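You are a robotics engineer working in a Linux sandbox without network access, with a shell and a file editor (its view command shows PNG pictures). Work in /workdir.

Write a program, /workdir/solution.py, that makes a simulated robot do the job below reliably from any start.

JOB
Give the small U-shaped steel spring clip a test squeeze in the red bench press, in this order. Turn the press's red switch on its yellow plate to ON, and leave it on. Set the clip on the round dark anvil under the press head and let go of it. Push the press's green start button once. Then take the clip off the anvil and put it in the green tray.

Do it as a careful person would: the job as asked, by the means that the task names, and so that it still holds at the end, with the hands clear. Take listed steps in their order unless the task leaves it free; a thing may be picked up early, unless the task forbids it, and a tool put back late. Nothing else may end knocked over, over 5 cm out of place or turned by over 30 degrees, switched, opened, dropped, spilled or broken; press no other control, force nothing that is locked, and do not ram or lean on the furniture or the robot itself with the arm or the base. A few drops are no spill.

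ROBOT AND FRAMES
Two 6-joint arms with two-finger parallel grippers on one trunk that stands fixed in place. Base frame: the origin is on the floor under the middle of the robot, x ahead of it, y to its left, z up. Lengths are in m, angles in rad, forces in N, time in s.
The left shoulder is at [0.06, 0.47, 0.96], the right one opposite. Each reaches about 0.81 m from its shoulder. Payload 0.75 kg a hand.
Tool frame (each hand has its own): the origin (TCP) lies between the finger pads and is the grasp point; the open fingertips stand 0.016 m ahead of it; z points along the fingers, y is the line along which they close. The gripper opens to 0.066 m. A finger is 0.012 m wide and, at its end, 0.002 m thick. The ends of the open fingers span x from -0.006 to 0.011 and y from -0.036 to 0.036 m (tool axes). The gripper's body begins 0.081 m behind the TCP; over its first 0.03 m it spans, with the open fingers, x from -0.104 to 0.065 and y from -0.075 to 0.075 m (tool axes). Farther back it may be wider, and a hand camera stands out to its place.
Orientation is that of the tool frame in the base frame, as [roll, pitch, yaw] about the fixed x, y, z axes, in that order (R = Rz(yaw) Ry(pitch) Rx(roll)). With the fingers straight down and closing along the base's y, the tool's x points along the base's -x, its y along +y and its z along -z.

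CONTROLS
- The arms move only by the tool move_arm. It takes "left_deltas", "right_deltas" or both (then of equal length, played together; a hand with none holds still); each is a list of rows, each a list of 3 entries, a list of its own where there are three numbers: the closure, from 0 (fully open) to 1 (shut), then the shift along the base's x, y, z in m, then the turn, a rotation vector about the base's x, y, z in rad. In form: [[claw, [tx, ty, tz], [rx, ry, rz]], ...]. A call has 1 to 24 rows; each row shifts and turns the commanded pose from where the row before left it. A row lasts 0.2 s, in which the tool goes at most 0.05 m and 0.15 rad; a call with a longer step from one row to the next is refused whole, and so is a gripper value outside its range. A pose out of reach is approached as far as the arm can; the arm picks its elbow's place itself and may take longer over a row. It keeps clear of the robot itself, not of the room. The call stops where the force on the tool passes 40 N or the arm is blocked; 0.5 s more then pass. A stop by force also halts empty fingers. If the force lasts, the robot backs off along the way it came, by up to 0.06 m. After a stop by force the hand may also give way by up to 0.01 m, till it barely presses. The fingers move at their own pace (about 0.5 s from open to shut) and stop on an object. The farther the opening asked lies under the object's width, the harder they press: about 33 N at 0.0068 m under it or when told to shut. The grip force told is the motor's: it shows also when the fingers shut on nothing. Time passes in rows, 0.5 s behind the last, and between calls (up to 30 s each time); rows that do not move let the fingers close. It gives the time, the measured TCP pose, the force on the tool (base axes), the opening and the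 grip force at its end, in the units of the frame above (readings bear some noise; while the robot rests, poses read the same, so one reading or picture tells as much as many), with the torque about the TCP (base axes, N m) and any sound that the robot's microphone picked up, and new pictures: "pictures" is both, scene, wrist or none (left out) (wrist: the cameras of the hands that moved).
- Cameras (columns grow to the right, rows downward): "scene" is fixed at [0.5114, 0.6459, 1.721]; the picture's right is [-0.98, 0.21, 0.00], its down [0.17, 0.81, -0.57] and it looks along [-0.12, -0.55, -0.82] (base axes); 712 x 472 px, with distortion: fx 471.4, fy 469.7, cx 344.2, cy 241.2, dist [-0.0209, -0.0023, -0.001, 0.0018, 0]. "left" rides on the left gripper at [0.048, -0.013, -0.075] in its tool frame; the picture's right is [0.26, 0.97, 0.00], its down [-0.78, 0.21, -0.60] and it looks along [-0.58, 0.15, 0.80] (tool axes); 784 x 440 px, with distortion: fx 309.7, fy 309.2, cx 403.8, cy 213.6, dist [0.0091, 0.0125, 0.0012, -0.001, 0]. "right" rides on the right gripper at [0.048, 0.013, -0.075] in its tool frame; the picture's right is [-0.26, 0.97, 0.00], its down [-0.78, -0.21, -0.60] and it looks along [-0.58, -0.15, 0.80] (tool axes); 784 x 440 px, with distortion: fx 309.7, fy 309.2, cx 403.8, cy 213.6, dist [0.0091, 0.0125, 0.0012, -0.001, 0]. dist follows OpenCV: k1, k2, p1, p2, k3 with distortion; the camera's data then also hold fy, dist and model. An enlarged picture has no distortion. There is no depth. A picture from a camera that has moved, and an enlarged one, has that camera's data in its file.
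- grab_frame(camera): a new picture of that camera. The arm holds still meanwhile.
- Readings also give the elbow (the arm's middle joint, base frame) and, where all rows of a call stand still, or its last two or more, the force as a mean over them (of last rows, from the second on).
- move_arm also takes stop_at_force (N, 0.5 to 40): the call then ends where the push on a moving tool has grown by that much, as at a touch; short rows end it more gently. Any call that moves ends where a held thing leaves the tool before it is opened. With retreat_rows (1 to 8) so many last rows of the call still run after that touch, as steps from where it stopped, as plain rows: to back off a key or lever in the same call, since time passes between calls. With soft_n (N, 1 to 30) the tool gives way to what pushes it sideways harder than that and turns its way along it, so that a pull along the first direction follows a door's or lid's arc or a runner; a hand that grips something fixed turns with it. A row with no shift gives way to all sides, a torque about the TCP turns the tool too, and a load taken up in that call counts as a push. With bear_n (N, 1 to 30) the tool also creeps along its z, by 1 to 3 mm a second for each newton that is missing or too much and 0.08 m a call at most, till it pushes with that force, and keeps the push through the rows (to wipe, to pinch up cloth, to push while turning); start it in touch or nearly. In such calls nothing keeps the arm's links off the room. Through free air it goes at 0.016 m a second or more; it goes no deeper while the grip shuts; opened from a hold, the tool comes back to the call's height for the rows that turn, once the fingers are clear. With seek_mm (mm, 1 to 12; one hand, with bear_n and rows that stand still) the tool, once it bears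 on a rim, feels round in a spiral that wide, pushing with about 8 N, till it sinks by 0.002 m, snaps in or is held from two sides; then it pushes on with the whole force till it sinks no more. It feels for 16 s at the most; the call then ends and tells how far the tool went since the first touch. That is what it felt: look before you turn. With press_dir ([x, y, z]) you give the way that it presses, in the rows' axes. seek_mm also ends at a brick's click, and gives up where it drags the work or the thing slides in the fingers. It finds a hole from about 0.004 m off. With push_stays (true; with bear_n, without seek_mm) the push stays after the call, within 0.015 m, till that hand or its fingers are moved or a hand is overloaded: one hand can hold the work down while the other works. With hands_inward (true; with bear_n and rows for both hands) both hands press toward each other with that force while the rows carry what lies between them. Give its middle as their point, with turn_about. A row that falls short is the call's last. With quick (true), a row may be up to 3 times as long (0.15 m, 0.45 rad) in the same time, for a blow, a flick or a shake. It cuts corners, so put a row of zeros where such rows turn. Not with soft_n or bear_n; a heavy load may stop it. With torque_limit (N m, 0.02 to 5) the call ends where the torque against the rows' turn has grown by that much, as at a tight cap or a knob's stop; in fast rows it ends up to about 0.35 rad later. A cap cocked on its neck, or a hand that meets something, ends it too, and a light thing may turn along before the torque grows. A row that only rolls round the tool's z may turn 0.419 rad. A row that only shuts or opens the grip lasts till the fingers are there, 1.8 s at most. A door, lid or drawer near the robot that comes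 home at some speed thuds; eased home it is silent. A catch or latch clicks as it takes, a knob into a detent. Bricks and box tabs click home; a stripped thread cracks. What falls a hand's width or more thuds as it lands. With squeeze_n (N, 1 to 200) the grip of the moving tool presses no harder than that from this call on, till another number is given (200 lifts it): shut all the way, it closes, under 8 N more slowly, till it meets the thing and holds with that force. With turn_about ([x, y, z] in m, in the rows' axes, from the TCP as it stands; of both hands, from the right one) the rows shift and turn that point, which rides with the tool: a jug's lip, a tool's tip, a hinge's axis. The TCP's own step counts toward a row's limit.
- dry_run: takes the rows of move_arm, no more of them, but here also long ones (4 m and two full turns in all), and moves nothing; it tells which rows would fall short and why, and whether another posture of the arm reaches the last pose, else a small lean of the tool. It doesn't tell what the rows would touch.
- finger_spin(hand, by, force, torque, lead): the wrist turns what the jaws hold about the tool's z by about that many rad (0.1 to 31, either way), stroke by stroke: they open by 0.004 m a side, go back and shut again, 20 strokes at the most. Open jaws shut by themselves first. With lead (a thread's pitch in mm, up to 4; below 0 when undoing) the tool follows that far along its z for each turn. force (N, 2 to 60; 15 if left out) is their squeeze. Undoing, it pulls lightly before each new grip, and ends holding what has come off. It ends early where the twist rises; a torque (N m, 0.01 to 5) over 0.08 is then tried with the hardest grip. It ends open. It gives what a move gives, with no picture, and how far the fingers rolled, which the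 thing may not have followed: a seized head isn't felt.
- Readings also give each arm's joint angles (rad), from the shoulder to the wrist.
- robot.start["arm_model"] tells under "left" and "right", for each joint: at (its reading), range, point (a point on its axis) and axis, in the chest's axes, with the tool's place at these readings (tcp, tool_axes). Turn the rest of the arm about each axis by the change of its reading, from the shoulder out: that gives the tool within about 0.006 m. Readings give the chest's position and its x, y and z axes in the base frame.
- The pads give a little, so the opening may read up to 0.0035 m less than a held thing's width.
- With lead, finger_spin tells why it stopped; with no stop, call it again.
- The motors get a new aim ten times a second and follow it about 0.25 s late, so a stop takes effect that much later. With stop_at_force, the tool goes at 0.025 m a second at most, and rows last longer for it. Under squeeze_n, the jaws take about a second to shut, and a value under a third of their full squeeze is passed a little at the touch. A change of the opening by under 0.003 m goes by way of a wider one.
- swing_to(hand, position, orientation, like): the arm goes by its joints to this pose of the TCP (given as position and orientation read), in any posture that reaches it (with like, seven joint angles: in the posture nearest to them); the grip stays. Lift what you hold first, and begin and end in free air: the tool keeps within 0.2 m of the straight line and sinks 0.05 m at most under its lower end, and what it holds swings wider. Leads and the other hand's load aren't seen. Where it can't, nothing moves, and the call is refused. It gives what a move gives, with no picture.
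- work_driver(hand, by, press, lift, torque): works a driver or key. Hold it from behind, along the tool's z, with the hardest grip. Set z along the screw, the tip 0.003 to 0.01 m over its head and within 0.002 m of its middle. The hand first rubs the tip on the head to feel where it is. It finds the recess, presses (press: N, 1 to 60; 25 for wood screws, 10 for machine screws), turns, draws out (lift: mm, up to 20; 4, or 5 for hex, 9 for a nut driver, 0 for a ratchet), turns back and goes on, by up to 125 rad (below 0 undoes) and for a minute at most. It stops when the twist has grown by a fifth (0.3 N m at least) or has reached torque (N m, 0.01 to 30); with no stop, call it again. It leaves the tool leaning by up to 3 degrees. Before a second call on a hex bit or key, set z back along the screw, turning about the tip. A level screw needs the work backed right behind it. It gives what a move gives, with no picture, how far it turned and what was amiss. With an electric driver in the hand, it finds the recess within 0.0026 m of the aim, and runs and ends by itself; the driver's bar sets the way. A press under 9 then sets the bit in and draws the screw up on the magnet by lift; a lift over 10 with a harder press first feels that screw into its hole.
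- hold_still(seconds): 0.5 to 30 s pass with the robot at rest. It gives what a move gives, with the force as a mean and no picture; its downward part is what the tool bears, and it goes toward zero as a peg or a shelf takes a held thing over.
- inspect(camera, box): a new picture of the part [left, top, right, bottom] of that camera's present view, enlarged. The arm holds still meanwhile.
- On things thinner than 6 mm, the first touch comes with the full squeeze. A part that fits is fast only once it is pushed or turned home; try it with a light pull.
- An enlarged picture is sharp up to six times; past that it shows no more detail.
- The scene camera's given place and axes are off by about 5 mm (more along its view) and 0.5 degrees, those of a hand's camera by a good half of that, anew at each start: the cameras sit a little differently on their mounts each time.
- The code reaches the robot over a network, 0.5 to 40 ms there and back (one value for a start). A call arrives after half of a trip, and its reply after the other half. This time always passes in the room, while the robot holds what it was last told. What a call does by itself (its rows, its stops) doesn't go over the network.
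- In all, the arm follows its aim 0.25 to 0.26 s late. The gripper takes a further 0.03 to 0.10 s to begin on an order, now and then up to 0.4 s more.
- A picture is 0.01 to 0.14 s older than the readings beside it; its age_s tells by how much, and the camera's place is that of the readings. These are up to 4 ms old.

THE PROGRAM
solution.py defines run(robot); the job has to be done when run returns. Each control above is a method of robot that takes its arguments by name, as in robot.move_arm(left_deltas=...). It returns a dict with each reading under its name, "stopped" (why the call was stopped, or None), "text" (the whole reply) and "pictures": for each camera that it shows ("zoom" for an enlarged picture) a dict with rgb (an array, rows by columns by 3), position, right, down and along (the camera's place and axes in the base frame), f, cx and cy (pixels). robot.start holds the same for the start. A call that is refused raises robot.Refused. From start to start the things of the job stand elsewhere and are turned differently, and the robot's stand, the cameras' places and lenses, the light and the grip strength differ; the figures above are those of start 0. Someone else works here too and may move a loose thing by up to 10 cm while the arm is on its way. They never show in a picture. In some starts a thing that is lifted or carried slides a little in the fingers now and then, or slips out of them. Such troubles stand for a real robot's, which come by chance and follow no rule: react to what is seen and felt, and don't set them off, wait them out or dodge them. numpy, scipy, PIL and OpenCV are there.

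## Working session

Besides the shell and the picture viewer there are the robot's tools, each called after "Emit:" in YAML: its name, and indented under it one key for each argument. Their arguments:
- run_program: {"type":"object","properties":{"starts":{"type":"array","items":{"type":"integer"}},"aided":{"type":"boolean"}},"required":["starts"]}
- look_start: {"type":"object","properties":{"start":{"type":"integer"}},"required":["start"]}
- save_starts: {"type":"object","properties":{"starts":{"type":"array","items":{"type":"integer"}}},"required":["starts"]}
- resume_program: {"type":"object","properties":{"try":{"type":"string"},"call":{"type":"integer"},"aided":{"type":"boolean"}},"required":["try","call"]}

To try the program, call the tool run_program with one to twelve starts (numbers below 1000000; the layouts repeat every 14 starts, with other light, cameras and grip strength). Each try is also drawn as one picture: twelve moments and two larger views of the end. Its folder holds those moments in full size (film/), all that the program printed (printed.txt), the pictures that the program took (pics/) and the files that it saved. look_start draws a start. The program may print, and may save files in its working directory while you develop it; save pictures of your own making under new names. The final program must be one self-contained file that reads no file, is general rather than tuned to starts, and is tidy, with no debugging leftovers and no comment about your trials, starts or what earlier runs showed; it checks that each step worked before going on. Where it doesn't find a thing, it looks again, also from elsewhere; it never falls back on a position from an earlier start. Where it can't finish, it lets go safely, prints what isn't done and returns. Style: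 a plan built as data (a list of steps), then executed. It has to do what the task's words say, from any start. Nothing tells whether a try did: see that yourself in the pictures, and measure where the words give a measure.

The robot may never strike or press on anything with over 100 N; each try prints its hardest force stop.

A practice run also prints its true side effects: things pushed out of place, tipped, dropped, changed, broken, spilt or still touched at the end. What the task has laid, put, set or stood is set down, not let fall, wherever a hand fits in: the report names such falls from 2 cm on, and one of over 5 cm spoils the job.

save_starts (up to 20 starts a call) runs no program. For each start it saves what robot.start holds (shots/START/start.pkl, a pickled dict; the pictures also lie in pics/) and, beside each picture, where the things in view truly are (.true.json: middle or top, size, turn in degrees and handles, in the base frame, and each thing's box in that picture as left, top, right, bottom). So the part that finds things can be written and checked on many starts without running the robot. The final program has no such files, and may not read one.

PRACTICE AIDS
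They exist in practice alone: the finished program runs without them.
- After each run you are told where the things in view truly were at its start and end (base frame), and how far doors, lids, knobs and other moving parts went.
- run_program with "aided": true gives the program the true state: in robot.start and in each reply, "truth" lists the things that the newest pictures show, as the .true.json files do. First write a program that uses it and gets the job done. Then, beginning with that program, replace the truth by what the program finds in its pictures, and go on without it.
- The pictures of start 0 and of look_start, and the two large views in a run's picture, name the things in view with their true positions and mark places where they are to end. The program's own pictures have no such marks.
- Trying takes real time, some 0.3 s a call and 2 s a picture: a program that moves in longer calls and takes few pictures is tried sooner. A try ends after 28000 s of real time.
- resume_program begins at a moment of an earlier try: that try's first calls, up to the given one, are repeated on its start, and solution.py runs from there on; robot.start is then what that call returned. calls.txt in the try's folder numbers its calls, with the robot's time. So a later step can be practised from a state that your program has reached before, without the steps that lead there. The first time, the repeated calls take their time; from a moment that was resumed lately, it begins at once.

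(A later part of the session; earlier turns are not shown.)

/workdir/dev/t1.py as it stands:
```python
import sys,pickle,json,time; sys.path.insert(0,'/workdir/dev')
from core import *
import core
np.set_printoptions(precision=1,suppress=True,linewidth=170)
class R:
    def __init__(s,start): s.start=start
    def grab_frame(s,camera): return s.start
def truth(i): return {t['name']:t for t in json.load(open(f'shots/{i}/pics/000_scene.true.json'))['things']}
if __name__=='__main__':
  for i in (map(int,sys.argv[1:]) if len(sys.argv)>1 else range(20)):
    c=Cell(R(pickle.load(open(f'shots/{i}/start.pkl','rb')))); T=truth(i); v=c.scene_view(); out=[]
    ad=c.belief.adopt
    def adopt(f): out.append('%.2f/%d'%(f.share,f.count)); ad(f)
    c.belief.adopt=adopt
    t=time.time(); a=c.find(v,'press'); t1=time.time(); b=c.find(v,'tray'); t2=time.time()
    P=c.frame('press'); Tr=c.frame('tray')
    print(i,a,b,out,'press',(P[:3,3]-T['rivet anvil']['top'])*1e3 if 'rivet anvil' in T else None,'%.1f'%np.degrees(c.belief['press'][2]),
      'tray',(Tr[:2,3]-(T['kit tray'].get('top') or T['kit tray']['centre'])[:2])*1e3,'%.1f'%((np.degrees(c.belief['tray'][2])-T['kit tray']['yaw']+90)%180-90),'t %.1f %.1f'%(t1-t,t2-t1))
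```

```bash
cd /workdir; cat parts/3_view.py
```

```text
# ---------------------------------------------------------------- pictures and fits

class View:
    """An undistorted picture with its camera. Transforms given to it lead into the camera's frame."""

    def __init__(self, picture):
        self.focus = np.array([picture["f"], picture.get("fy", picture["f"])])
        self.centre = np.array([picture["cx"], picture["cy"]])
        self.rgb = np.ascontiguousarray(picture["rgb"])
        self.size = np.array(self.rgb.shape[1::-1])
        if picture.get("dist") is not None:
            matrix = np.vstack([np.c_[np.diag(self.focus), self.centre], (0, 0, 1)])
            maps = cv2.initUndistortRectifyMap(matrix, np.asarray(picture["dist"], float), None, matrix,
                                               tuple(self.size.tolist()), cv2.CV_32FC1)
            self.rgb = cv2.remap(self.rgb, *maps, cv2.INTER_CUBIC, borderMode=cv2.BORDER_REPLICATE)
        axes = np.array([picture["right"], picture["down"], picture["along"]]).T
        self.told = pose(Rotation.from_matrix(axes).as_matrix(), picture["position"])
        self.smooth = cv2.GaussianBlur(self.rgb.astype(np.float32), (0, 0), 0.8)
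        red, green, blue = cv2.split(self.smooth)
        self.grey, self.chroma = (red + green + blue) / 3, cv2.merge([red - green, green - blue])
        warm, yellowish = (red - green) / (self.grey + 15), (green - blue) / (self.grey + 15)
        self.colours = np.select([warm < -0.3, yellowish > 0.6, warm > 0.35], [GREEN, YELLOW, RED], GREY)
        self.hidden = np.zeros(self.grey.shape, np.uint8)
        self.slope, steepest = np.zeros_like(self.chroma), np.zeros_like(self.grey)
        for channel in (red, green, blue):
            slope = [cv2.Sobel(channel, cv2.CV_32F, i, 1 - i, scale=1 / 8) for i in (1, 0)]
            steepest = np.maximum(steepest, cv2.magnitude(*slope))
            cv2.copyTo(cv2.merge(slope), np.uint8(cv2.magnitude(*slope) >= steepest), self.slope)
        self.grain = max(1.0, 2.2 * float(np.percentile(steepest[::2, ::2], 35)))

    def pixels(self, points):
        return points[..., :2] / np.maximum(points[..., 2:], 1e-3) * self.focus + self.centre

    def rays(self, pixels):
        return np.concatenate([(pixels - self.centre) / self.focus, np.ones_like(pixels[..., :1])], -1)

    def at(self, image, pixels):
        """The nearest pixels' values."""
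        index = np.clip(np.rint(pixels), 0, self.size - 1).astype(int)
        return image[index[..., 1], index[..., 0]]

    def sample(self, image, pixels):
        """Interpolated values on a two-dimensional array of pixels."""
        return cv2.remap(image, np.clip(pixels, -9, 9999).astype(np.float32), None, cv2.INTER_LINEAR,
                         borderMode=cv2.BORDER_REPLICATE)

    def shows(self, pixels):
        return ((pixels > 2) & (pixels < self.size - 3)).all(-1) & (self.at(self.hidden, pixels) == 0)

    def hide(self, points, margin):
        """Leave a convex body, and a margin of pixels round it, out of all fits."""
        points = points[points[:, 2] > 0.004]
        if len(points) > 2:
            hull = cv2.convexHull(np.clip(self.pixels(points), -9999, 9999).astype(np.int32))
            cv2.fillConvexPoly(self.hidden, hull, 1)
            cv2.polylines(self.hidden, [hull], True, 1, 2 * margin)

    def without(self, solids, transform, margin):
        other = copy.copy(self)
        other.hidden = self.hidden.copy()
        for solid in solids:
            other.hide(apply(transform, solid.points), margin)
        return other

    def normals(self, transform, points, directions):
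        """Pixels of points on lines, and the lines' normals in the picture."""
        pixels = self.pixels(apply(transform, points))
        along = self.pixels(apply(transform, points + 1e-4 * directions)) - pixels
        return pixels, unit(along[..., ::-1] * (1, -1))


def strongest(view, pixels, normals, reach, response, least):
    """Where a response peaks within reach along each normal, and whether it clearly does."""
    if not len(pixels):
        return pixels, np.zeros(0, bool)
    steps = np.arange(-reach - 1, reach + 2)
    track = pixels[:, None] + steps[:, None] * normals[:, None]
    value = response(track)
    peaks = (value[:, 1:-1] >= value[:, :-2]) & (value[:, 1:-1] > value[:, 2:]) & view.shows(track[:, 1:-1])
    best = (value[:, 1:-1] * peaks * np.exp(-0.5 * (steps[1:-1] / reach) ** 2)).argmax(1)
    rows = np.arange(len(best))
    a, b, c = (value[rows, best + k] for k in range(3))
    offset = steps[best + 1] + np.clip(0.5 * (a - c) / np.minimum(a - 2 * b + c, -1e-6), -0.5, 0.5)
    return pixels + offset[:, None] * normals, peaks[rows, best] & (b > least)


def silhouette(view, solids, transform):
    """Visible points where one colour of a model borders on another, with outward normals and both colours."""
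    eye = inv(transform)[:3, 3]
    front = [s.faces[..., :3] @ eye + s.faces[..., 3] > 0 for s in solids]
    rims = [s.edges[f[:, 0] != f[:, 1]] for s, f in zip(solids, front)]
    owner, edges = np.repeat(np.arange(len(solids)), [len(r) for r in rims]), np.vstack(rims)
    points, index = beads(edges, 5 * norm(edges.mean(1) - eye, axis=1) / view.focus[0])
    seen = apply(transform, points)
    keep = (seen[:, 2] > 0.02) & view.shows(view.pixels(seen))
    points, owner, along = points[keep], owner[index[keep]], unit(edges[:, 1] - edges[:, 0])[index[keep]]
    rays = points - eye
    outward = np.sign((np.cross(along, rays) * (points - np.array([s.points.mean(0) for s in solids])[owner])).sum(1))
    along = along * outward[:, None]
    pixel = np.cross(along, rays) / norm(np.cross(along, unit(rays)), axis=1, keepdims=True) / view.focus[0]
    colours = np.array([s.colour for s in solids] + [GREY])
    beside = np.vstack([rays + k * pixel for k in (-2.5, -0.2, 0.3, 2.5)])
    deep, inner, outer, far = np.split(first_hit(solids, eye, beside)[1], 4)
    inside, outside = colours[deep], colours[far]
    keep = (inner == owner) & (inside == colours[owner]) & (outside == colours[outer]) & (inside != outside)
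    keep &= (inside != UNSURE) & (outside != UNSURE)
    return points[keep], *view.normals(transform, points[keep], along[keep]), inside[keep], outside[keep]


def colour_borders(view, solids):
    """Matcher that pairs a model's colour borders with those in the picture."""
    def match(transform, reach):
        points, pixels, normals, inside, outside = silhouette(view, solids, transform)
        contrast = unit(CHROMA[inside] - CHROMA[outside])

        def response(track):
            inner, outer = (view.sample(view.chroma, track + side * normals[:, None]) for side in (-1, 1))
            return np.einsum("ntk,nk->nt", inner - outer, contrast)
        return points, normals, *strongest(view, pixels, normals, reach, response, 10)
    return match


def finger_borders(view, opening):
    """Matcher for the dark ends of the fingers."""
    ends = [Solid(f, RED) for f in both_fingers(FINGER_END, opening)]

    def match(transform, reach):
        points, pixels, normals = silhouette(view, ends, transform)[:3]
        keep = points[:, 2] > FINGER_END[:, 2].min() + 1e-4
        points, pixels, normals = points[keep], pixels[keep], normals[keep]

        def response(track):
            inner = view.sample(view.grey, track - normals[:, None])
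            return (view.sample(view.grey, track + normals[:, None]) - inner) * (inner < 110)
        return points, normals, *strongest(view, pixels, normals, reach, response, 16)
    return match


def clip_outline(view, transform, gap):
    """Visible points on the clip's edges, so far apart as seen, with their pixels and the edges' normals."""
    eye, spans = inv(transform)[:3, 3], CLIP_EDGES[:, 1] - CLIP_EDGES[:, 0]
    points, index = beads(CLIP_EDGES, gap / (norm(np.cross(unit(spans), unit(eye)), axis=1) + 1e-3))
    t = (CLIP_SHEETS[:, :, None] + np.array([1e-5, -1e-5])[:, None, None] - points) / (eye - points + 1e-12)
    free = ~(np.maximum(t.min(1).max(-1), 0) < t.max(1).min(-1)).any(0)
    points, (pixels, normals) = points[free], view.normals(transform, points[free], unit(spans)[index[free]])
    cells = np.rint(pixels * norm(eye) / (0.8 * gap * view.focus)) @ (8, 80000) + octant(normals)
    apart = np.unique(cells, return_index=True)[1]
    return points[apart], pixels[apart], normals[apart]


def octant(normals):
    return np.rint(np.arctan2(normals[:, 1], normals[:, 0]) * 8 / np.pi).astype(int) % 8


def clip_borders(view):
    """Matcher for the clip's edges, which may be lighter or darker than what lies behind them."""
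    def match(transform, reach):
        points, pixels, normals = clip_outline(view, transform, 0.002)
        keep = view.shows(pixels)
        points, pixels, normals = points[keep], pixels[keep], normals[keep]

        def response(track):
            slope = view.sample(view.slope, track)
            return np.sqrt(np.maximum(sharpness(slope, normals[:, None]), 0))
        return points, normals, *strongest(view, pixels, normals, reach, response, np.sqrt(view.grain))
    return match


def sharpness(slope, normal):
    """How much steeper a picture is across an edge than along it."""
    across = slope[..., 0] * normal[..., 0] + slope[..., 1] * normal[..., 1]
    along = slope[..., 0] * normal[..., 1] - slope[..., 1] * normal[..., 0]
    return np.abs(across) - 1.5 * np.abs(along)


def edge_maps(view, slack):
    """For eight directions: where an edge lies within some pixels, less what chance would give."""
    maps = []
    for angle in np.arange(8) * np.pi / 8:
        edge = np.clip(sharpness(view.slope, np.array([np.cos(angle), np.sin(angle)], np.float32))
                       / view.grain - 0.7, 0, 2) * (view.hidden == 0) / 2
        edge = cv2.blur(edge.astype(np.float32), (3, 3))
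        near = cv2.dilate(edge, np.ones((int(slack) + 1,) * 2))
        near = cv2.GaussianBlur(near, (0, 0), slack / 2)
        near -= 0.7 * cv2.blur(near, (int(20 * slack),) * 2)
        maps.append(np.pad(near[1:-1, 1:-1], 1))
    return np.array(maps)


def clip_scores(view, maps, transforms, offsets):
    """How well the clip's edges lie on the picture's, for each transform shifted by each offset."""
    scores = []
    for transform in transforms:
        points, _, normals = clip_outline(view, transform, 0.008)
        x, y, z = np.float32(apply(transform, points).T)[:, None] + np.float32(offsets.T)[..., None]
        column, row = (np.clip(v / z * float(f) + float(c + 0.5), 0, n - 1).astype(np.int32)
                       for v, f, c, n in zip((x, y), view.focus, view.centre, view.size.tolist()))
        scores.append(maps[octant(normals), row, column].sum(1) / np.sqrt(len(points)))
    return np.array(scores)


def climb(score, steps, halvings):
    """Pattern search from zero for the highest score."""
    here = np.zeros(len(steps))
    best = score(here)
    for level in range(halvings + 1):
        for _ in range(12):
            start = best
            for move in np.vstack([np.diag(steps), -np.diag(steps)]) / 2 ** level:
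                value = score(here + move)
                if value > best:
                    here, best = here + move, value
            if best == start:
                break
    return here


def overlay(view, solids, transform, moved, steps):
    """Move a model roughly onto its colours in the picture."""
    rays = view.rays(np.stack(grid(*(np.arange(-60.0, n + 60, 8) for n in view.size)), -1))
    colours = np.array([s.colour for s in solids] + [GREY])
    for _ in range(3):
        back = inv(transform)
        depth, index = first_hit(solids, back[:3, 3], rays @ transform[:3, :3])
        if (index >= 0).sum() < 10:
            break
        points = apply(back, rays * np.where(index >= 0, depth, np.median(depth[index >= 0]))[:, None])
        keep = (colours[index] != UNSURE) & (np.min([box_distance([s], points) for s in solids], 0) < 0.12)
        points, expected = points[keep], colours[index[keep]]
        weight = (np.bincount(expected, minlength=UNSURE) + 40.0) ** -0.5 * np.isin(range(UNSURE), colours[:-1])
        weight[GREY] = 0

        def score(v):
            pixels = view.pixels(apply(moved(transform, v), points))
            seen = view.at(view.colours, pixels)
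            return np.where(seen == expected, weight[seen], -0.7 * np.maximum(weight[seen], weight[expected])
                            )[view.shows(pixels)].sum() / (weight[expected].sum() + 1e-9)
        transform = moved(transform, climb(score, np.array(steps), 4))
    return transform


Fit = namedtuple("Fit", "mean cov share count")     # the share of so many edge points that lie as they should


class Belief:
    """A joint Gaussian over named groups of unknowns."""

    def __init__(self, **sigmas):
        ends = np.cumsum([len(s) for s in sigmas.values()])
        self.slots = {name: slice(end - len(s), end) for (name, s), end in zip(sigmas.items(), ends)}
        self.mean, self.cov = np.zeros(ends[-1]), np.diag(np.concatenate(list(sigmas.values())) ** 2)

    def __getitem__(self, name):
        return self.mean[..., self.slots[name]]

    def widen(self, name, sigma):
        slot = self.slots[name]
        self.cov[slot, slot] += np.diag(np.square(sigma))

    def reset(self, name, mean, sigma):
        slot = self.slots[name]
        self.mean[slot], self.cov[slot], self.cov[:, slot] = mean, 0, 0
        self.widen(name, sigma)

    def restarted(self, name, mean, sigma):
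        """A copy in which one group begins anew."""
        other = copy.deepcopy(self)
        other.reset(name, mean, sigma)
        return other

    def adopt(self, fit):
        self.mean, self.cov = fit.mean, fit.cov

    def fit(self, view, place, match, reaches, guess=None, tolerance=1.3):
        """The belief as it would be after fitting edges; place(belief) gives the model's transform."""
        prior, stiffness = self.mean, inv(self.cov)
        trial = copy.copy(self)

        def placed(mean):
            trial.mean = mean
            return place(trial)
        mean = prior.copy()
        for reach in reaches:
            transform = placed(mean)
            points, normals, targets, found = match(transform if guess is None else guess, reach)
            if found.sum() < 8:
                return Fit(prior, self.cov, 0.0, len(points))

            def misses(transform):
                return ((view.pixels(apply(transform, points)) - targets) * normals).sum(-1)
            start, at_start = mean, misses(transform)
            slopes = (misses(placed(mean + 1e-5 * np.eye(len(mean)))) - at_start).T / 1e-5
            miss = at_start if guess is None else misses(guess)
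            for spread in (reach / 2, reach / 3, reach / 4, reach / 4):
                weight = found / (1 + (miss / max(spread, 0.7)) ** 2) ** 2 * min(0.3, 40 / found.sum())
                information = stiffness + np.einsum("ni,nj->ij", slopes, weight[:, None] * slopes)
                mean = start - np.linalg.solve(information, (weight * at_start) @ slopes + stiffness @ (start - prior))
                miss = at_start + slopes @ (mean - start)
            guess = None
        return Fit(mean, inv(information), (found & (np.abs(miss) < tolerance)).mean(), len(points))
```

```bash
cd /workdir; cat parts/4_cell.py
```

```text
# ---------------------------------------------------------------- what is where

USUAL_BENCH_HEIGHT = 0.86
JOINT_ERRORS = deg([1.5, 1, 1, 3, 1.5, 2])
JOINT_DRIFT = deg([0.3, 0.4, 0.4, 0.6, 0.5, 0.5])       # between two far-apart postures
SCENE_ERRORS = [0.004, 0.004, 0.007, 0.007, 0.007, 0.007]
LENS_ERRORS = [0.002, 0.002, 0.002, 0.004, 0.004, 0.004]
HELD_ERRORS = [0.01, 0.0005, 0.01, 0.002, 0.2, 0.002]
LOOSE = [0.03, 0.03, 0.3]                               # a place and an angle that are about to be fitted
WIDE = (14, 10, 7, 5, 4, 3, 3)                          # pixels searched round each edge, pass by pass
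SHAPES = {"press": (PRESS, RED, [-20, 20]), "tray": (TRAY, GREEN, [0, 45, 90, 135])}     # and angles to try


class Cell:
    """Where the things and the hands are, kept up to date from pictures."""

    def __init__(self, robot):
        self.robot = robot
        self.belief = Belief(left=JOINT_ERRORS, right=JOINT_ERRORS, scene=SCENE_ERRORS,
                             bench=[1], press=LOOSE, tray=LOOSE, clip=LOOSE)
        self.belief.reset("bench", USUAL_BENCH_HEIGHT, [0.006])
        self.arms = [Arm(robot, side, self.belief) for side in ("left", "right")]
        self.known = set()                      # the things whose place is known
        self.rest, self.support = UPRIGHT, 0.0  # how the clip lies, and how far above the bench

    @property
    def bench(self):
        return self.belief["bench"][0]

    @property
    def foot(self):
        """The point of the ground under the clip."""
        return np.array([*self.belief["clip"][:2], self.bench + self.support])

    @property
    def holder(self):
        return next((arm for arm in self.arms if arm.held is not None), None)

    def frame(self, name, belief=None):
        belief = belief or self.belief
        x, y, yaw = np.moveaxis(belief[name], -1, 0)
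        above = {"press": shift(z=-BENCH), "tray": np.eye(4), "clip": shift(z=self.support) @ RESTS[self.rest]}
        return shift(x, y, belief["bench"][..., 0]) @ turn(Z, yaw) @ above[name]

    def spot(self, name):
        return self.frame(name)[:3, 3]

    def local(self, name, points):
        return apply(inv(self.frame(name)), points)

    def ground(self, points):
        """Height above the bench of what lies under each point."""
        press, tray = self.local("press", points)[:, :2], self.local("tray", points)[:, :2]
        return np.select([norm(press, axis=1) < ANVIL_RADIUS,
                          ((press > PRESS_BODY.low[:2]) & (press < PRESS_BODY.high[:2])).all(1),
                          (np.abs(tray) < TRAY_HALF[:2]).all(1) & ("tray" in self.known)],
                         [-BENCH, DECK - BENCH, TRAY_FLOOR], 0.0)

    def gaps(self, points, spare=()):
        """Distance from each point to the nearest known thing, up to 0.1."""
        gap = np.minimum(points[..., 2] - self.bench, 0.1)
        for name, solids in (("press", PRESS), ("tray", TRAY_WALLS), ("clip", [CLIP_BOX])):
            solids = [s for s in solids if s not in spare]
            if name in self.known and solids:
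                local = self.local(name, points).astype(np.float32)
                near = box_distance(solids, local) < gap
                local = np.asfortranarray(local[near])
                gap[near] = np.minimum(gap[near], np.min([box_distance([s], local) for s in solids], 0))
        return gap

    # Pictures. view.eye(belief) is the camera's pose.

    def scene_view(self):
        """A picture from the fixed camera with the arms left out."""
        view = View(self.robot.grab_frame(camera="scene")["pictures"]["scene"])
        view.camera, view.eye = "scene", lambda belief: view.told @ twist(belief["scene"])
        into = inv(view.eye(self.belief))
        for arm in self.arms:
            joints = np.array([arm.shoulder - (0, 0, 0.12), arm.shoulder, *arm.links(arm.joints),
                               (arm.tool @ shift(z=-0.12))[:3, 3]])
            limbs = [np.vstack([box(p - 0.035, p + 0.035) for p in pair]) for pair in zip(joints, joints[1:])]
            for part in limbs + [apply(arm.tool, p) for p in HAND_PARTS + both_fingers(FINGER, arm.opening)]:
                view.hide(apply(into, part), int(0.012 * view.focus[0]))
        return view

    def hand_view(self, arm):
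        """A picture from a hand's camera with the fingers left out."""
        view = View(self.robot.grab_frame(camera=arm.side)["pictures"][arm.side])
        reading = arm.reading = arm.solve(view.told @ arm.lens)
        if arm.last_look is not None:
            self.belief.widen(arm.side, JOINT_DRIFT * np.clip(norm(reading - arm.last_look), 0.2, 1))
        arm.last_look = reading
        if arm.opening > OPEN - 0.001:
            self.adjust_lens(arm, view)
        view.camera, view.tool = arm.side, arm.lens_error @ arm.lens
        view.eye = lambda belief: arm.forward(reading + belief[arm.side]) @ inv(view.tool)
        for finger in both_fingers(FINGER, arm.opening):
            view.hide(apply(view.tool, finger), 6)
        return view

    def enlarged(self, view, middle, radius):
        """A new picture of the part of a view round a point; None if that lies outside."""
        seen = apply(inv(view.eye(self.belief)), [middle])[0]
        half = max(radius * view.focus[0] / max(seen[2], 0.1), 45) * np.array([1.2, 0.9])
        low, high = (np.clip(view.pixels(seen) + s * half, 0, view.size - 1) for s in (-1, 1))
        if (high - low).min() < 40:
            return None
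        zoom = View(self.robot.inspect(camera=view.camera, box=[int(v) for v in (*low, *high)])["pictures"]["zoom"])
        scale = zoom.focus / view.focus
        zoom.hidden = cv2.warpAffine(view.hidden, np.c_[np.diag(scale), zoom.centre - scale * view.centre],
                                     zoom.size.tolist())
        zoom.eye = view.eye
        return zoom

    def adjust_lens(self, arm, view):
        """Find how the camera sits on the hand from the open fingers, seen against their lightest backgrounds."""
        arm.finger_pictures = arm.finger_pictures[-5:] + [view.grey]
        merged = copy.copy(view)
        merged.grey = np.percentile(arm.finger_pictures, 75, axis=0).astype(np.float32)
        fit = Belief(lens=LENS_ERRORS).fit(merged, lambda b: twist(b["lens"]) @ arm.lens,
                                           finger_borders(merged, arm.opening), (25, 20) + WIDE)
        if fit.share > 0.45:
            arm.lens_error = twist(fit.mean)

    def placer(self, view, name):
        return lambda belief: inv(view.eye(belief)) @ self.frame(name, belief)

    # The press and the tray

    def find(self, view, name):
        """Search a picture for the press or the tray by its colour, and fit it."""
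        solids, colour, yaws = SHAPES[name]
        if name == "tray":
            view = view.without(PRESS, self.placer(view, "press")(self.belief), 4)
        middle = np.mean([s.points.mean(0) for s in solids if s.colour == colour], 0)
        mask = cv2.morphologyEx((view.colours == colour).astype(np.uint8), cv2.MORPH_OPEN, np.ones((5, 5)))
        _, _, stats, centres = cv2.connectedComponentsWithStats(mask)
        eye, height = view.eye(self.belief), self.frame(name)[2, 3]
        fits = []
        for blob in np.argsort(-stats[1:, 4])[:3] + 1:
            ray = eye[:3, :3] @ view.rays(centres[blob])
            if stats[blob, 4] < 400 or ray[2] > -0.05:
                continue
            spot = eye[:3, 3] + ray * (height + middle[2] - eye[2, 3]) / ray[2]
            starts = inv(eye) @ pose(position=spot) @ turn(Z, deg(yaws)) @ pose(position=-middle)
            for start in starts:
                transform = overlay(view, solids, start, sliding(middle), (0.04, 0.04, 0.2))
                belief = self.belief.restarted(name, flat(eye @ transform), LOOSE)
                fits.append(belief.fit(view, self.placer(view, name), colour_borders(view, solids), WIDE))
        fits = [f for f in fits if f.share > 0.5 and f.count > 30]
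        if fits:
            self.belief.adopt(max(fits, key=lambda f: f.share * f.count ** 0.5))
            self.known.add(name)
        return bool(fits)

    def follow_tray(self):
        """See whether the tray stands where it stood, and find it anew if not."""
        view = self.scene_view()
        free = view.without(PRESS, self.placer(view, "press")(self.belief), 4)
        belief = self.belief.restarted("tray", self.belief["tray"], LOOSE)
        fit = belief.fit(free, self.placer(view, "tray"), colour_borders(free, TRAY), WIDE)
        if fit.share > 0.7 and fit.count > 30:
            self.belief.adopt(fit)
        else:
            self.find(view, "tray")

    def sight_press(self, view):
        """Correct a hand's place from the press in its picture."""
        place, match = self.placer(view, "press"), colour_borders(view, PRESS)
        fit = self.belief.fit(view, place, match, WIDE)
        if fit.share < 0.7:
            guess = overlay(view, PRESS, place(self.belief), lambda t, v: twist((0, 0, 0, *v)) @ t, [0.04] * 3)
            fit = max(fit, self.belief.fit(view, place, match, WIDE, guess), key=lambda f: f.share)
        good = fit.share > 0.5 and fit.count > 30
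        if good:
            self.belief.adopt(fit)
        return good

    def switch_angle(self, view):
        """The angle of the white mark on the switch's bar, or None."""
        angle, radius = deg(np.arange(-70, 71, 2)), np.linspace(0.006, 0.015, 8)
        place = self.placer(view, "press")(self.belief)
        whiteness = view.smooth.min(2)
        scores = []
        for dy, dz in zip(*grid(*[np.arange(-0.002, 0.0021, 0.001)] * 2)):
            marks = place @ pose(position=SWITCH + (0, dy, dz)) @ turn(X, angle)
            mark, left, right = (view.sample(whiteness, view.pixels(apply(marks, np.stack(grid([0], [y], radius), -1))))
                                 for y in (0, 0.003, -0.003))
            scores.append((mark - np.maximum(left, right)).mean(1))
        scores = np.max(scores, 0)
        return angle[scores.argmax()] if scores.max() > 15 else None

    def ram_gap(self, view):
        """How much of the red column shows in the way of the ram's stroke, seen from the front."""
        way = np.stack(grid([0], [-0.003, 0, 0.003], np.linspace(0.025, 0.052, 20)), -1)
        pixels = view.pixels(apply(self.placer(view, "press")(self.belief), way))
        return (view.at(view.colours, pixels) == RED).mean()

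    # The clip

    def spot_clip(self, view, middle, radius, least):
        """Search a picture for the clip, lying in any way near a point, and fit it with at least some quality."""
        def fitted(rest, spot, angle, doubt=LOOSE[2]):
            turned = inv(eye) @ pose(position=spot) @ turn(Z, angle + np.linspace(-0.5, 0.5, 7) * doubt) @ RESTS[rest]
            offsets = np.c_[x, y, 0 * x] + deeper[:, None] * unit(turned[0, :3, 3])
            i, j = cheapest(-clip_scores(view, maps, turned, offsets), "fit the clip")
            trial = copy.copy(self)
            trial.rest, trial.support = rest, spot[2] - self.bench
            trial.belief = self.belief.restarted("clip", (*spot[:2], angle), (*LOOSE[:2], doubt))
            trial.fit = fit_clip(trial.belief, view, trial.placer(view, "clip"), pose(position=offsets[j]) @ turned[i])
            trial.belief.adopt(trial.fit)
            return trial

        def plausible(trial):
            colours = view.at(view.colours, view.pixels(apply(trial.placer(view, "clip")(trial.belief), CLIP_STEEL)))
            return quality(trial.fit) > least and trial.fit.share > 0.55 and (colours == GREY).sum() > 2

        def merit(trial):
            unturned = np.exp(-(np.sin(trial.belief["clip"][2] - yaw) / 0.07) ** 2)
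            return quality(trial.fit) + (expected and trial.rest == self.rest) * (0.1 + 0.12 * unturned)
        eye, yaw, expected = view.eye(self.belief), self.belief["clip"][2], radius < 0.03
        maps = edge_maps(view, 0.0012 * view.focus[0] / norm(middle - eye[:3, 3]))
        x, y, deeper = grid(*[np.linspace(-0.005, 0.005, 11)] * 2, np.linspace(-0.012, 0.012, 7))
        guesses = self.clip_guesses(view, middle, radius)
        if expected:
            guesses += [(self.rest, self.foot, yaw + flip, doubt) for flip in (0, np.pi) for doubt in (0.01, LOOSE[2])]
        best = max(filter(plausible, itertools.starmap(fitted, guesses)), key=merit, default=None)
        if best is None:
            self.known.discard("clip")
            return False
        self.rest, self.support = best.rest, best.support
        self.belief.adopt(best.fit)
        self.known.add("clip")
        return True

    def clip_guesses(self, view, middle, radius):
        """Rests, spots and angles near a point at which the clip's edges lie best on the picture's."""
        eye = view.eye(self.belief)
        distance = norm(middle - eye[:3, 3])
        maps = edge_maps(view, 0.0025 * view.focus[0] / distance)
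        rest, yaw = grid(range(len(RESTS)), deg(np.arange(0, 360, 12)))
        spots = self.open_spots(view, middle, radius, maps)
        tiles = np.unique(np.rint((spots - middle) / (0.4 * distance)), axis=0, return_inverse=True)[1].ravel()
        scored, guesses = [], []
        for tile in set(tiles):
            group = spots[tiles == tile]
            transforms = inv(eye) @ pose(position=group.mean(0)) @ turn(Z, yaw) @ RESTS[rest]
            scores = clip_scores(view, maps, transforms, (group - group.mean(0)) @ eye[:3, :3])
            scored += zip(scores.max(1), rest, group[scores.argmax(1)], yaw)
        for _, *new in sorted(scored, key=lambda s: -s[0]):
            if len(guesses) < 8 and not any(new[0] == old[0] and norm(new[1] - old[1]) < 0.004
                                            and np.cos(new[2] - old[2]) > 0.95 for old in guesses):
                guesses.append(new)
        return guesses

    def expect_clip(self, place):
        self.rest = np.argmax(RESTS[:, Z, :3] @ place[Z, :3])
        foot = place @ inv(RESTS[self.rest])
        self.support = self.ground(foot[None, :3, 3])[0]
        self.belief.reset("clip", flat(foot), LOOSE)

    def sight_held(self, arm, view):
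        """Find how the clip sits between the fingers, in which it may have slid and tilted."""
        tilt, across = deg(np.arange(-48, 49, 3)), np.arange(-0.018, 0.019, 0.0015)
        offsets = np.stack(grid(across, [0], across), -1)
        maps = edge_maps(view, 0.0015 * view.focus[0] / norm(view.tool[:3, 3]))
        scores = clip_scores(view, maps, view.tool @ turn(Y, tilt) @ arm.held, offsets @ view.tool[:3, :3].T)
        guesses = [(*offsets[scores[i].argmax()], 0, tilt[i], 0) for i in np.argsort(-scores.max(1))[:16]]
        unknown = Belief(slide=HELD_ERRORS)
        fits = [fit_clip(unknown.restarted("slide", guess, HELD_ERRORS), view,
                         lambda b: view.tool @ twist(b["slide"]) @ arm.held) for guess in [np.zeros(6)] + guesses]
        fit = max(fits, key=lambda f: quality(f) - 0.3 * abs(f.mean[4]))
        if fit.share > 0.5:
            arm.held = twist(fit.mean) @ arm.held
        return fit.share > 0.5

    def open_spots(self, view, middle, radius, maps):
        """Points near a middle where the clip could lie, in sight and with edges round them."""
        steps = np.arange(-radius, radius + 0.001, 0.003)
        spots = np.stack(grid(middle[0] + steps, middle[1] + steps, [self.bench]), -1)
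        spots[:, 2] += self.ground(spots)
        eye = view.eye(self.belief)
        pixels = view.pixels(apply(inv(eye), spots + (0, 0, 0.015)))
        size = int(0.05 * view.focus[0] / norm(middle - eye[:3, 3])) + 1
        edges = np.array([view.at(cv2.blur(m, (size, size)), pixels) for m in maps])
        spots = spots[np.max([np.minimum(edges, np.roll(edges, k, 0)) for k in (3, 4)], (0, 1)) > 0.01]
        return spots[self.in_sight(view, spots) & (self.gaps(spots + (0, 0, 0.015), [CLIP_BOX]) > 0.006)]

    def in_sight(self, view, spots):
        """Whether a clip lying on each spot would show in a picture."""
        eye = view.eye(self.belief)
        seen = apply(inv(eye), spots + (0, 0, 0.015))
        shows = (seen[:, 2] > 0.04) & view.shows(view.pixels(seen))
        for name, solids in (("press", PRESS), ("tray", TRAY_WALLS)):
            start = self.local(name, [eye[:3, 3]])[0]
            shows &= first_hit(solids, start, self.local(name, spots + (0, 0, 0.025)) - start)[0] > 1
        return shows


def fit_clip(belief, view, place, guess=None):
    """The clip's edges fitted to a picture, from nearly the right place."""
    millimetre = 0.001 * view.focus[0] / norm(place(belief)[:3, 3])
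    reaches = [max(int(round(mm * millimetre)), 2) for mm in (1.5, 1.5, 1.2, 1, 1)]
    return belief.fit(view, place, clip_borders(view), reaches, guess, max(0.7 * millimetre, 0.8))


def quality(fit):
    return fit.count * (fit.share - 0.4) / 100


def sliding(middle):
    """Moves of a model on the bench: two shifts, and a turn about its middle."""
    return lambda t, v: t @ pose(position=middle + (v[0], v[1], 0)) @ turn(Z, v[2]) @ pose(position=-middle)


def flat(transform):
    return transform[0, 3], transform[1, 3], np.arctan2(transform[1, 0], transform[0, 0])
```

```bash
cd /workdir; cat parts/5_plan.py; cat dev/t29.py
```

```text
# ---------------------------------------------------------------- choosing poses, grips and paths

STANDOFF, LIFT = 0.07, 0.006
DETOURS = [(0, 0.05), (0, 0.12), (0, 0.2), (0.06, 0.02), (0.1, 0.1), (0.18, 0.16)]     # toward the shoulder, up
SIDESTEPS = [(-0.06, 0, 0), (-0.06, 0.12, 0), (-0.06, -0.12, 0)]                        # away from the press
TRANSFER_COST, USUAL_GAP_COST = 3.0, 0.3
SPAN = 2 * CLIP_HALF[Y]
Grip = namedtuple("Grip", "tool width cost")    # the tool's pose in the clip's frame


def tip_at(depth):
    """Puts the fingertips so far past the origin."""
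    return pose(position=(0, 0, depth) - FINGERTIP)


def all_grips():
    """Across both legs, deep or shallow; across the edges of one leg; or on the faces of one leg."""
    angle, roll = grid(deg(np.arange(5, 360, 10)), [0, np.pi])
    around = turn(Y, angle) @ turn(Z, roll)
    kinds = [(shift(z=0.008) @ around @ tip_at(0.008), SPAN, 0), (around @ tip_at(0.004), SPAN, 1)]
    for y in np.array([1, -1]) * (SPAN - SHEET) / 2:
        kinds += [(shift(y=y, z=0.004) @ turn(Z, deg(90)) @ around @ tip_at(0.01), 2 * CLIP_HALF[X], 2),
                  (shift(y=y, z=0.007) @ around @ tip_at(0.008), SHEET, 4)]
    grips = Grip(np.vstack([k[0] for k in kinds]), *np.repeat([k[1:] for k in kinds], len(angle), 0).T)
    through_base = (grips.width == SHEET) & (grips.tool[:, Z, Z] > 0.3)
    return Grip(*(a[~through_base] for a in grips))


GRIPS = all_grips()


def backed(tool, distance=STANDOFF):
    """A pose just off the ground and back along the fingers."""
    return shift(z=LIFT) @ tool @ shift(z=-distance)


def clearance(cell, arm, q, opening, spare=(), held=None):
    """The least gap between the things and an arm in each of some postures."""
    tool, (elbow, wrist) = arm.forward(q), arm.links(q)
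    limbs = [elbow + t * (wrist - elbow) for t in (0.4, 0.6, 0.8, 1)] + [wrist + 0.04 * tool[..., :3, 2]]
    small = np.vstack(both_fingers(FINGER_SKIN, opening) + ([] if held is None else [apply(held, CLIP_SKIN)]))
    return np.min([cell.gaps(np.stack(limbs, -2), spare).min(-1) - 0.038,
                   cell.gaps(apply(tool, HAND_SKIN), spare).min(-1),
                   cell.gaps(apply(tool, small), spare).min(-1) + 0.004], 0)


def posture_costs(arm, q):
    """Cost of going through each of some runs of postures."""
    cost = arm.strain(q).max(1) + 0.05 * (q[:, 0, 3] ** 2 + q[:, 0, 5] ** 2)
    return np.where(np.isnan(cost) | (np.abs(np.diff(q, axis=1)) > 1).any((1, 2)), np.inf, cost)


def pose_costs(cell, arm, tools, opening, spare=(), room=0.012):
    """Cost of going through each of some runs of poses: awkward postures and tight gaps count."""
    q = arm.solve(tools)
    cost = posture_costs(arm, q)
    for stage in range(q.shape[1]):
        left = np.isfinite(cost)
        gap = clearance(cell, arm, q[left, stage], opening, spare)
        cost[left] += ((room / np.maximum(gap, 1e-3)) ** 2 / q.shape[1]
                       + np.select([gap < 0.2 * room, gap < 0.45 * room], [np.inf, 5]))
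    return cost


def cheapest(costs, what):
    if not np.isfinite(costs).any():
        raise Trouble(f"there is no way to {what}")
    return np.unravel_index(np.argmin(costs), np.shape(costs))


def leg(cell, arm, a, b):
    """The cost of going from one posture to another, and the gaps on the way. A held clip is to stay low."""
    q = np.linspace(a, b, 20)
    gap = clearance(cell, arm, q, arm.opening, held=arm.held)
    risk = (0.04 / np.maximum(gap, 0.002)) ** 2
    if arm.held is not None:
        points = arm.forward(q)[:, :3, 3]
        risk += 10 * (points[:, Z] - cell.bench) + 200 * np.maximum(-0.15 - cell.local("press", points)[:, X], 0)
    return norm(b - a) * (1 + risk.mean()), gap


def travel(cell, arm, goal, tolerance=0.006):
    """Go to a pose through free air, by way of up to two other postures."""
    def detours(q):
        tool = arm.forward(q)
        inward = unit((arm.shoulder - tool[:3, 3]) * (1, 1, 0))
        others = arm.solve(pose(position=[back * inward + (0, 0, up) for back, up in DETOURS] + SIDESTEPS) @ tool)
        return [q, *others[np.isfinite(arm.strain(others))]]
    start, end = arm.joints, arm.solve(goal)
    if not np.isfinite(end).all():
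        raise Trouble("a pose is out of reach")
    at_ends = clearance(cell, arm, np.array([start, end]), arm.opening, held=arm.held).min() - 0.002
    firsts = [(q, leg(cell, arm, start, q)) for q in detours(start)]
    lasts = [(q, leg(cell, arm, q, end)) for q in detours(end)]
    least, route = np.inf, []
    for (a, first), (b, last) in itertools.product(firsts, lasts):
        if first[0] + norm(b - a) + last[0] < least:
            costs, gaps = zip(first, leg(cell, arm, a, b), last)
            cost = sum(costs) + (1000 if np.min(gaps) < min(0.012, at_ends) else 0)
            if cost < least and np.min(gaps) >= min(0.002, at_ends):
                least, route = cost, zip((start, a, b), (a, b, end), gaps)
    cheapest(least, f"move the {arm.side} arm there")
    for a, b, gap in route:
        if np.abs(b - a).max() > 0.005:
            arm.follow(b, FAST if gap.min() > 0.035 and arm.held is None else STEADY)
    arm.settle(goal, tolerance)


def viewpoints(cell, arm, target, distance, dip):
    """Poses from which a hand's camera sees a point, dipped about so much, and their costs."""
    heading, dips, roll, far = grid(deg(np.arange(-90, 91, 15)), deg(np.arange(20, 101, 10)), [0, np.pi], [1, 1.4, 2])
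    tools = pose(position=target) @ pointing(heading, dips, roll) @ shift(0.4 * distance * far, 0, -distance * far)
    cost = pose_costs(cell, arm, tools[:, None], OPEN, room=0.05) + (dips - dip) ** 2 + 0.3 * heading ** 2 + far
    sight = np.linspace(target, (tools @ inv(arm.lens))[:, :3, 3], 20)[2:]
    return tools, cost + 5 * (cell.gaps(sight, [CLIP_BOX]).min(0) < 0)


def placements(spots, rests):
    """Poses of the clip lying on each spot in each of some ways, turned all round."""
    spot, yaw, rest = grid(np.arange(len(spots)), deg(np.arange(0, 360, 15)), rests)
    return pose(position=spots[spot]) @ turn(Z, yaw) @ RESTS[rest]


def free_spots(cell):
    """Clear spots on the bench beside the press, where the clip can be set down and gripped anew."""
    side = np.sign(cell.local("press", [cell.frame("tray")[:3, 3]])[0, Y])
    spots = apply(cell.frame("press"), np.stack(grid([-0.12, -0.04], side * np.arange(0.2, 0.45, 0.06), [BENCH]), -1))
    gap = cell.gaps(spots + (0, 0, 0.06), [CLIP_BOX])
    return spots[(gap > 0.045) & (cell.ground(spots) == 0)][:6]


def holds(cell, places, grips):
    """The ways to hold the clip at some places: rows of side, place and grip, and their postures' costs."""
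    upward = np.einsum("pi,gij->pgj", places[:, Z], grips.tool)
    under_ram = (norm(cell.local("press", places[:, :3, 3])[:, :2], axis=1) < 0.02) & (places[:, Z, Z] > 0.9)
    barred = under_ram[:, None] & (grips.width < SPAN)          # only the gap between the legs passes under the ram
    place, grip = np.nonzero((upward[..., Z] < -0.3) & (np.abs(upward[..., Y]) < 0.2) & ~barred)
    tools = (places[place] @ grips.tool[grip])[:, None]
    costs = np.array([posture_costs(arm, arm.solve(tools)) for arm in cell.arms])
    side, index = np.nonzero(np.isfinite(costs))
    return side, place[index], grip[index], costs[side, index]


def wide_for(width):
    return min(width + 0.0225, OPEN)


def alike(place, other):
    """A pose of the clip, or the same with its legs swapped: whichever is turned more like another."""
    return place if place[:3, Y] @ other[:3, Y] > 0 else place @ turn(Z, np.pi)


def setting_down(cell, arm, place):
    """The tool's pose that puts the held clip at a place. The clip may lean a little where the hand needs the room."""
    lean, middle = deg(np.arange(-10, 11, 2)), pose(position=arm.held[:3, 3])
    tools = place @ inv(arm.held) @ middle @ turn(Y, lean) @ inv(middle)
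    runs = np.stack([tools, backed(tools, 0.025)], 1)
    best, = cheapest(pose_costs(cell, arm, runs, wide_for(arm.width), room=0.006) + 100 * lean ** 2,
                     "set the clip down as it is held")
    return tools[best]


def next_transfer(cell, targets, surcharge):
    """The arm, grip and place that begin the cheapest chain of transfers from where the clip is to a target.

    Places, and arms with a grip, are the nodes of a graph. Gaps are worked out along its best chains only."""
    holder, grips = cell.holder, GRIPS
    stops = placements(free_spots(cell), sorted({UPRIGHT, *ON_EDGES, cell.rest}))
    places = np.vstack([targets, stops] + ([] if holder else [cell.frame("clip")[None]]))
    if holder:
        grips = Grip(*(np.concatenate([[a], b]) for a, b in zip((inv(holder.held), holder.width, 0), GRIPS)))
    side, place, grip, cost = holds(cell, places, grips)
    hand, nodes = len(places) + 2 * grip + side, len(places) + 2 * len(grips.cost)
    start = len(places) + cell.arms.index(holder) if holder else len(places) - 1
    tolls = np.r_[surcharge, TRANSFER_COST * np.where(stops[:, Z, Z] > 0.9, 0.5, 1.5), 0][place] + grips.cost[grip] / 2
    cost, unchecked = cost + tolls + USUAL_GAP_COST, np.ones(len(cost), bool)
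    while True:
        graph = csr_matrix((cost, (place, hand)), (nodes, nodes))
        so_far = dijkstra(graph, False, start)
        to_go, onward, _ = dijkstra(graph, False, range(len(targets)), return_predecessors=True, min_only=True)
        cheapest(to_go[start], "move the clip on from where it is")
        chain = cost + np.minimum(so_far[place] + to_go[hand], so_far[hand] + to_go[place])
        chain[~unchecked] = np.inf
        if chain.min() > to_go[start] + 1e-6:
            break
        batch = np.argsort(chain)[:min(200, np.isfinite(chain).sum())]
        for k, width in set(zip(side[batch], grips.width[grip[batch]])):
            some = batch[(side[batch] == k) & (grips.width[grip[batch]] == width)]
            tools = places[place[some]] @ grips.tool[grip[some]]
            runs = np.stack([tools, backed(tools, 0.025), backed(tools)], 1)
            cost[some] = tolls[some] + pose_costs(cell, cell.arms[k], runs, wide_for(width), [CLIP_BOX])
        unchecked[batch] = False
    first = start if holder else onward[start]
    grip, side = divmod(first - len(places), 2)
    return cell.arms[side], Grip(*(a[grip] for a in grips)), places[onward[first]]


# planner on made-up layouts, with ideal arms
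from t5 import *
import core
seed=int(sys.argv[1]); rng=np.random.default_rng(seed)
st=pickle.load(open('shots/0/start.pkl','rb'))
T=dict(t=0)
def follow(arm,path,pace,touching=False):
    path=np.atleast_2d(path)
    if not np.isfinite(path).all(): raise Trouble('out of reach')
    T['t']+=0.2*len(arm.paced(np.vstack([arm.joints,path]),pace))+1; arm.reading=path[-1]
Arm.follow=follow
def grip(arm,o): arm.opening=arm.width if o==0 and T.get('w') else o; T['t']+=1.5
class Rb(R):
    pass
for n in range(int(sys.argv[2])):
    job=Job(R(st)); c=job.cell
    while True:
        p=np.array([rng.choice([.41,.46,.51,.56,.61]),rng.choice(np.arange(-.27,.04,.05))]); c.belief['press'][:]=*p,0
        t=p+(rng.uniform(.02,.28),rng.uniform(.35,.6)); c.belief['tray'][:]=*t,rng.uniform(-3.14,3.14); c.known={'press'}
        if c.gaps(apply(c.frame('tray'),beads(TRAY[1].edges,.02)[0])).min()<.04 or t[0]>.80: continue
        u=p+(rng.uniform(-.16,.07),rng.uniform(.155,.41)); c.known={'press','tray'}
        if c.gaps(np.array([[*u,c.bench+.06]]))[0]>.052 and c.ground(np.array([[*u,c.bench]]))[0]==0: break
    c.belief['clip'][:]=*u,rng.uniform(-3.14,3.14); c.known={'press','tray','clip'}; T['t']=0
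    head='%d.%d press %s tray %s %.0f clip %s %.0f'%(seed,n,p.round(2).tolist(),(t-p).round(2).tolist(),np.degrees(c.belief['tray'][2]),(u-p).round(2).tolist(),np.degrees(c.belief['clip'][2])); out=[]
    c.sight_press=lambda v:True; c.hand_view=lambda a:None
    def chain(tg,su):
        for k in range(6):
            arm,g,P=next_transfer(c,tg,su); job.engage(arm); G=c.frame('clip')@g.tool
            travel(c,arm,backed(G)); arm.reach(backed(G,.03)); arm.reach(G); gap=clearance(c,arm,arm.joints[None],wide_for(g.width),[CLIP_BOX])[0]
            c.known.discard('clip'); arm.held,arm.width,arm.opening=inv(g.tool),g.width,g.width
            arm.glide(backed(G,0),backed(G)); travel(c,arm,backed(P@g.tool)); G=setting_down(c,arm,P); arm.reach(backed(G,.025)); arm.reach(G)
            gap=min(gap,clearance(c,arm,arm.joints[None],wide_for(g.width))[0])
            arm.held,arm.opening=None,OPEN; arm.glide(backed(G,.015),backed(G)); setclip(c,P); c.known.add('clip'); T['t']+=8
            out.append('%s%.0f/%.0f'%(arm.side[0],g.width*1e3,gap*1e3))
            if (np.abs(tg-P).max((1,2))<1e-6).any(): return
        raise Trouble('loop')
    try:
        for arm in c.arms: job.park(arm)
        heading, dip, roll = grid(deg([-20, -10, 0, 10]), deg([35, 45, 55]), [0, np.pi])
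        s=pose(position=SWITCH + SWITCH_SWEEP) @ (pointing(heading, dip, roll) @ tip_at(0.014))[:, None]
        arm,s=job.line_up(s,4 * (heading - deg(-10)) ** 2 + 4 * (dip - deg(45)) ** 2,[BAR,KNOB],'switch'); out.append('S'+arm.side[0]); T['t']+=18
        a=placements(np.zeros((1,3)),[UPRIGHT]); chain(c.frame('press')@a,np.abs(a[:,1,0]))
        heading, dip = grid(deg([-10, 0, 10]), deg([20, 25, 30, 35])); touch = pose(position=BUTTON) @ pointing(heading, dip) @ tip_at(0)
        arm,s=job.line_up(np.stack([shift(x=-0.01) @ touch, shift(x=0.007) @ touch], 1), 10 * heading ** 2 + dip, [CAP, BEZEL, PRESS_BODY], "button"); out.append('B%s@%.0f'%(arm.side[0],T['t']+8))
        tr=placements(np.stack(grid([-0.08,-.04,0,.04,0.08],[-0.035,0,0.035],[TRAY_FLOOR]),-1),[UPRIGHT]); chain(c.frame('tray')@tr,5*norm(tr[:,:2,3],axis=1))
        job.clear_hands()
    except Trouble as e: out.append('TROUBLE '+str(e))
    print(head,'|',' '.join(out),flush=True)
```

```bash
cd /workdir; cat dev/t22.py; sed -n 1,40p dev/t5.py
```

```text
from t5 import *
import cProfile,pstats

pr=cProfile.Profile(); print(len(HAND_SKIN),len(FINGER_SKIN))
for i in (map(int,sys.argv[1:]) if len(sys.argv)>1 else range(14)):
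    c=truecell(i); print('start',i,c.belief['press'][:2]*100,len(free_spots(c)))
    anv=placements(np.zeros((1,3)),[UPRIGHT]); tr=placements(np.stack(grid([-0.08,-.04,0,.04,0.08],[-0.035,0,0.035],[TRAY_FLOOR]),-1),[UPRIGHT])
    for tg,su in ((c.frame('press')@anv,np.abs(anv[:,1,0])),(c.frame('tray')@tr,5*norm(tr[:,:2,3],axis=1))):
        for k in range(5):
            t=time.process_time(); th=time.thread_time(); pr.enable()
            try: arm,g,P=next_transfer(c,tg,su)
            except Trouble as e: print('  ',e); setclip(c,tg[0]); break
            pr.disable(); print('  ',desc(c,arm,g,P),'t %.1f %.1f'%(time.process_time()-t,time.thread_time()-th)); setclip(c,P)
            if (np.abs(tg-P).max((1,2))<1e-6).any(): break
pstats.Stats(pr).sort_stats('tottime').print_stats(8)
from t1 import *
def truecell(i):
    c=Cell(R(pickle.load(open(f'shots/{i}/start.pkl','rb')))); T=truth(i)
    a=T['rivet anvil']['top'] if 'rivet anvil' in T else np.array(T['rivet snap']['centre']); t=T['kit tray']; p=t.get('top') or t['centre']; u=T['u-shaped spacer']
    c.belief['press'][:]=a[0],a[1],0; c.belief['tray'][:]=p[0],p[1],deg(t['yaw']); c.belief['clip'][:]=*u['centre'][:2],deg(u['yaw']); c.known={'press','tray','clip'}
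    return c
def desc(c,arm,g,P):
    o=[]
    for F in (c.frame('clip'),P):
        T=F@g.tool; q=arm.solve(T); o.append('(%.2f,%.2f) h%4.0f d%3.0f %s s%.1f c%2.0f'%(T[0,3],T[1,3],np.degrees(np.arctan2(T[1,2],T[0,2])),np.degrees(np.arcsin(-T[2,2])),'F' if T[2,0]>0 else 'U',arm.strain(q),1e3*clearance(c,arm,q,wide_for(g.width),[CLIP_BOX])))
    return f'{arm.side[0]} w{g.width*1e3:.0f} k{g.cost} '+' -> '.join(o)
def setclip(c,P):
    c.rest=int(np.argmax(RESTS[:,2,:3]@P[2,:3])); F=P@inv(RESTS[c.rest]); c.belief['clip'][:]=flat(F); c.support=F[2,3]-c.bench
if __name__=='__main__':
  for i in (map(int,sys.argv[1:]) if len(sys.argv)>1 else range(14)):
    c=truecell(i); print('start',i,c.belief['press'][:2]*100,len(free_spots(c)))
    anv=placements(c.frame('press')[None,:3,3],[UPRIGHT])
    tr=placements(apply(c.frame('tray'),np.stack(grid([-0.08,0,0.08],[-0.035,0.035],[TRAY_FLOOR]),-1)),[UPRIGHT])
    for tg in (anv,tr):
        for k in range(5):
            t=time.time()
            try: arm,g,P=next_transfer(c,tg,0)
            except Trouble as e: print('  ',e); setclip(c,tg[0]); break
            print('  ',desc(c,arm,g,P),'t %.1f'%(time.time()-t)); setclip(c,P)
            if (np.abs(tg-P).max((1,2))<1e-6).any(): break
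```

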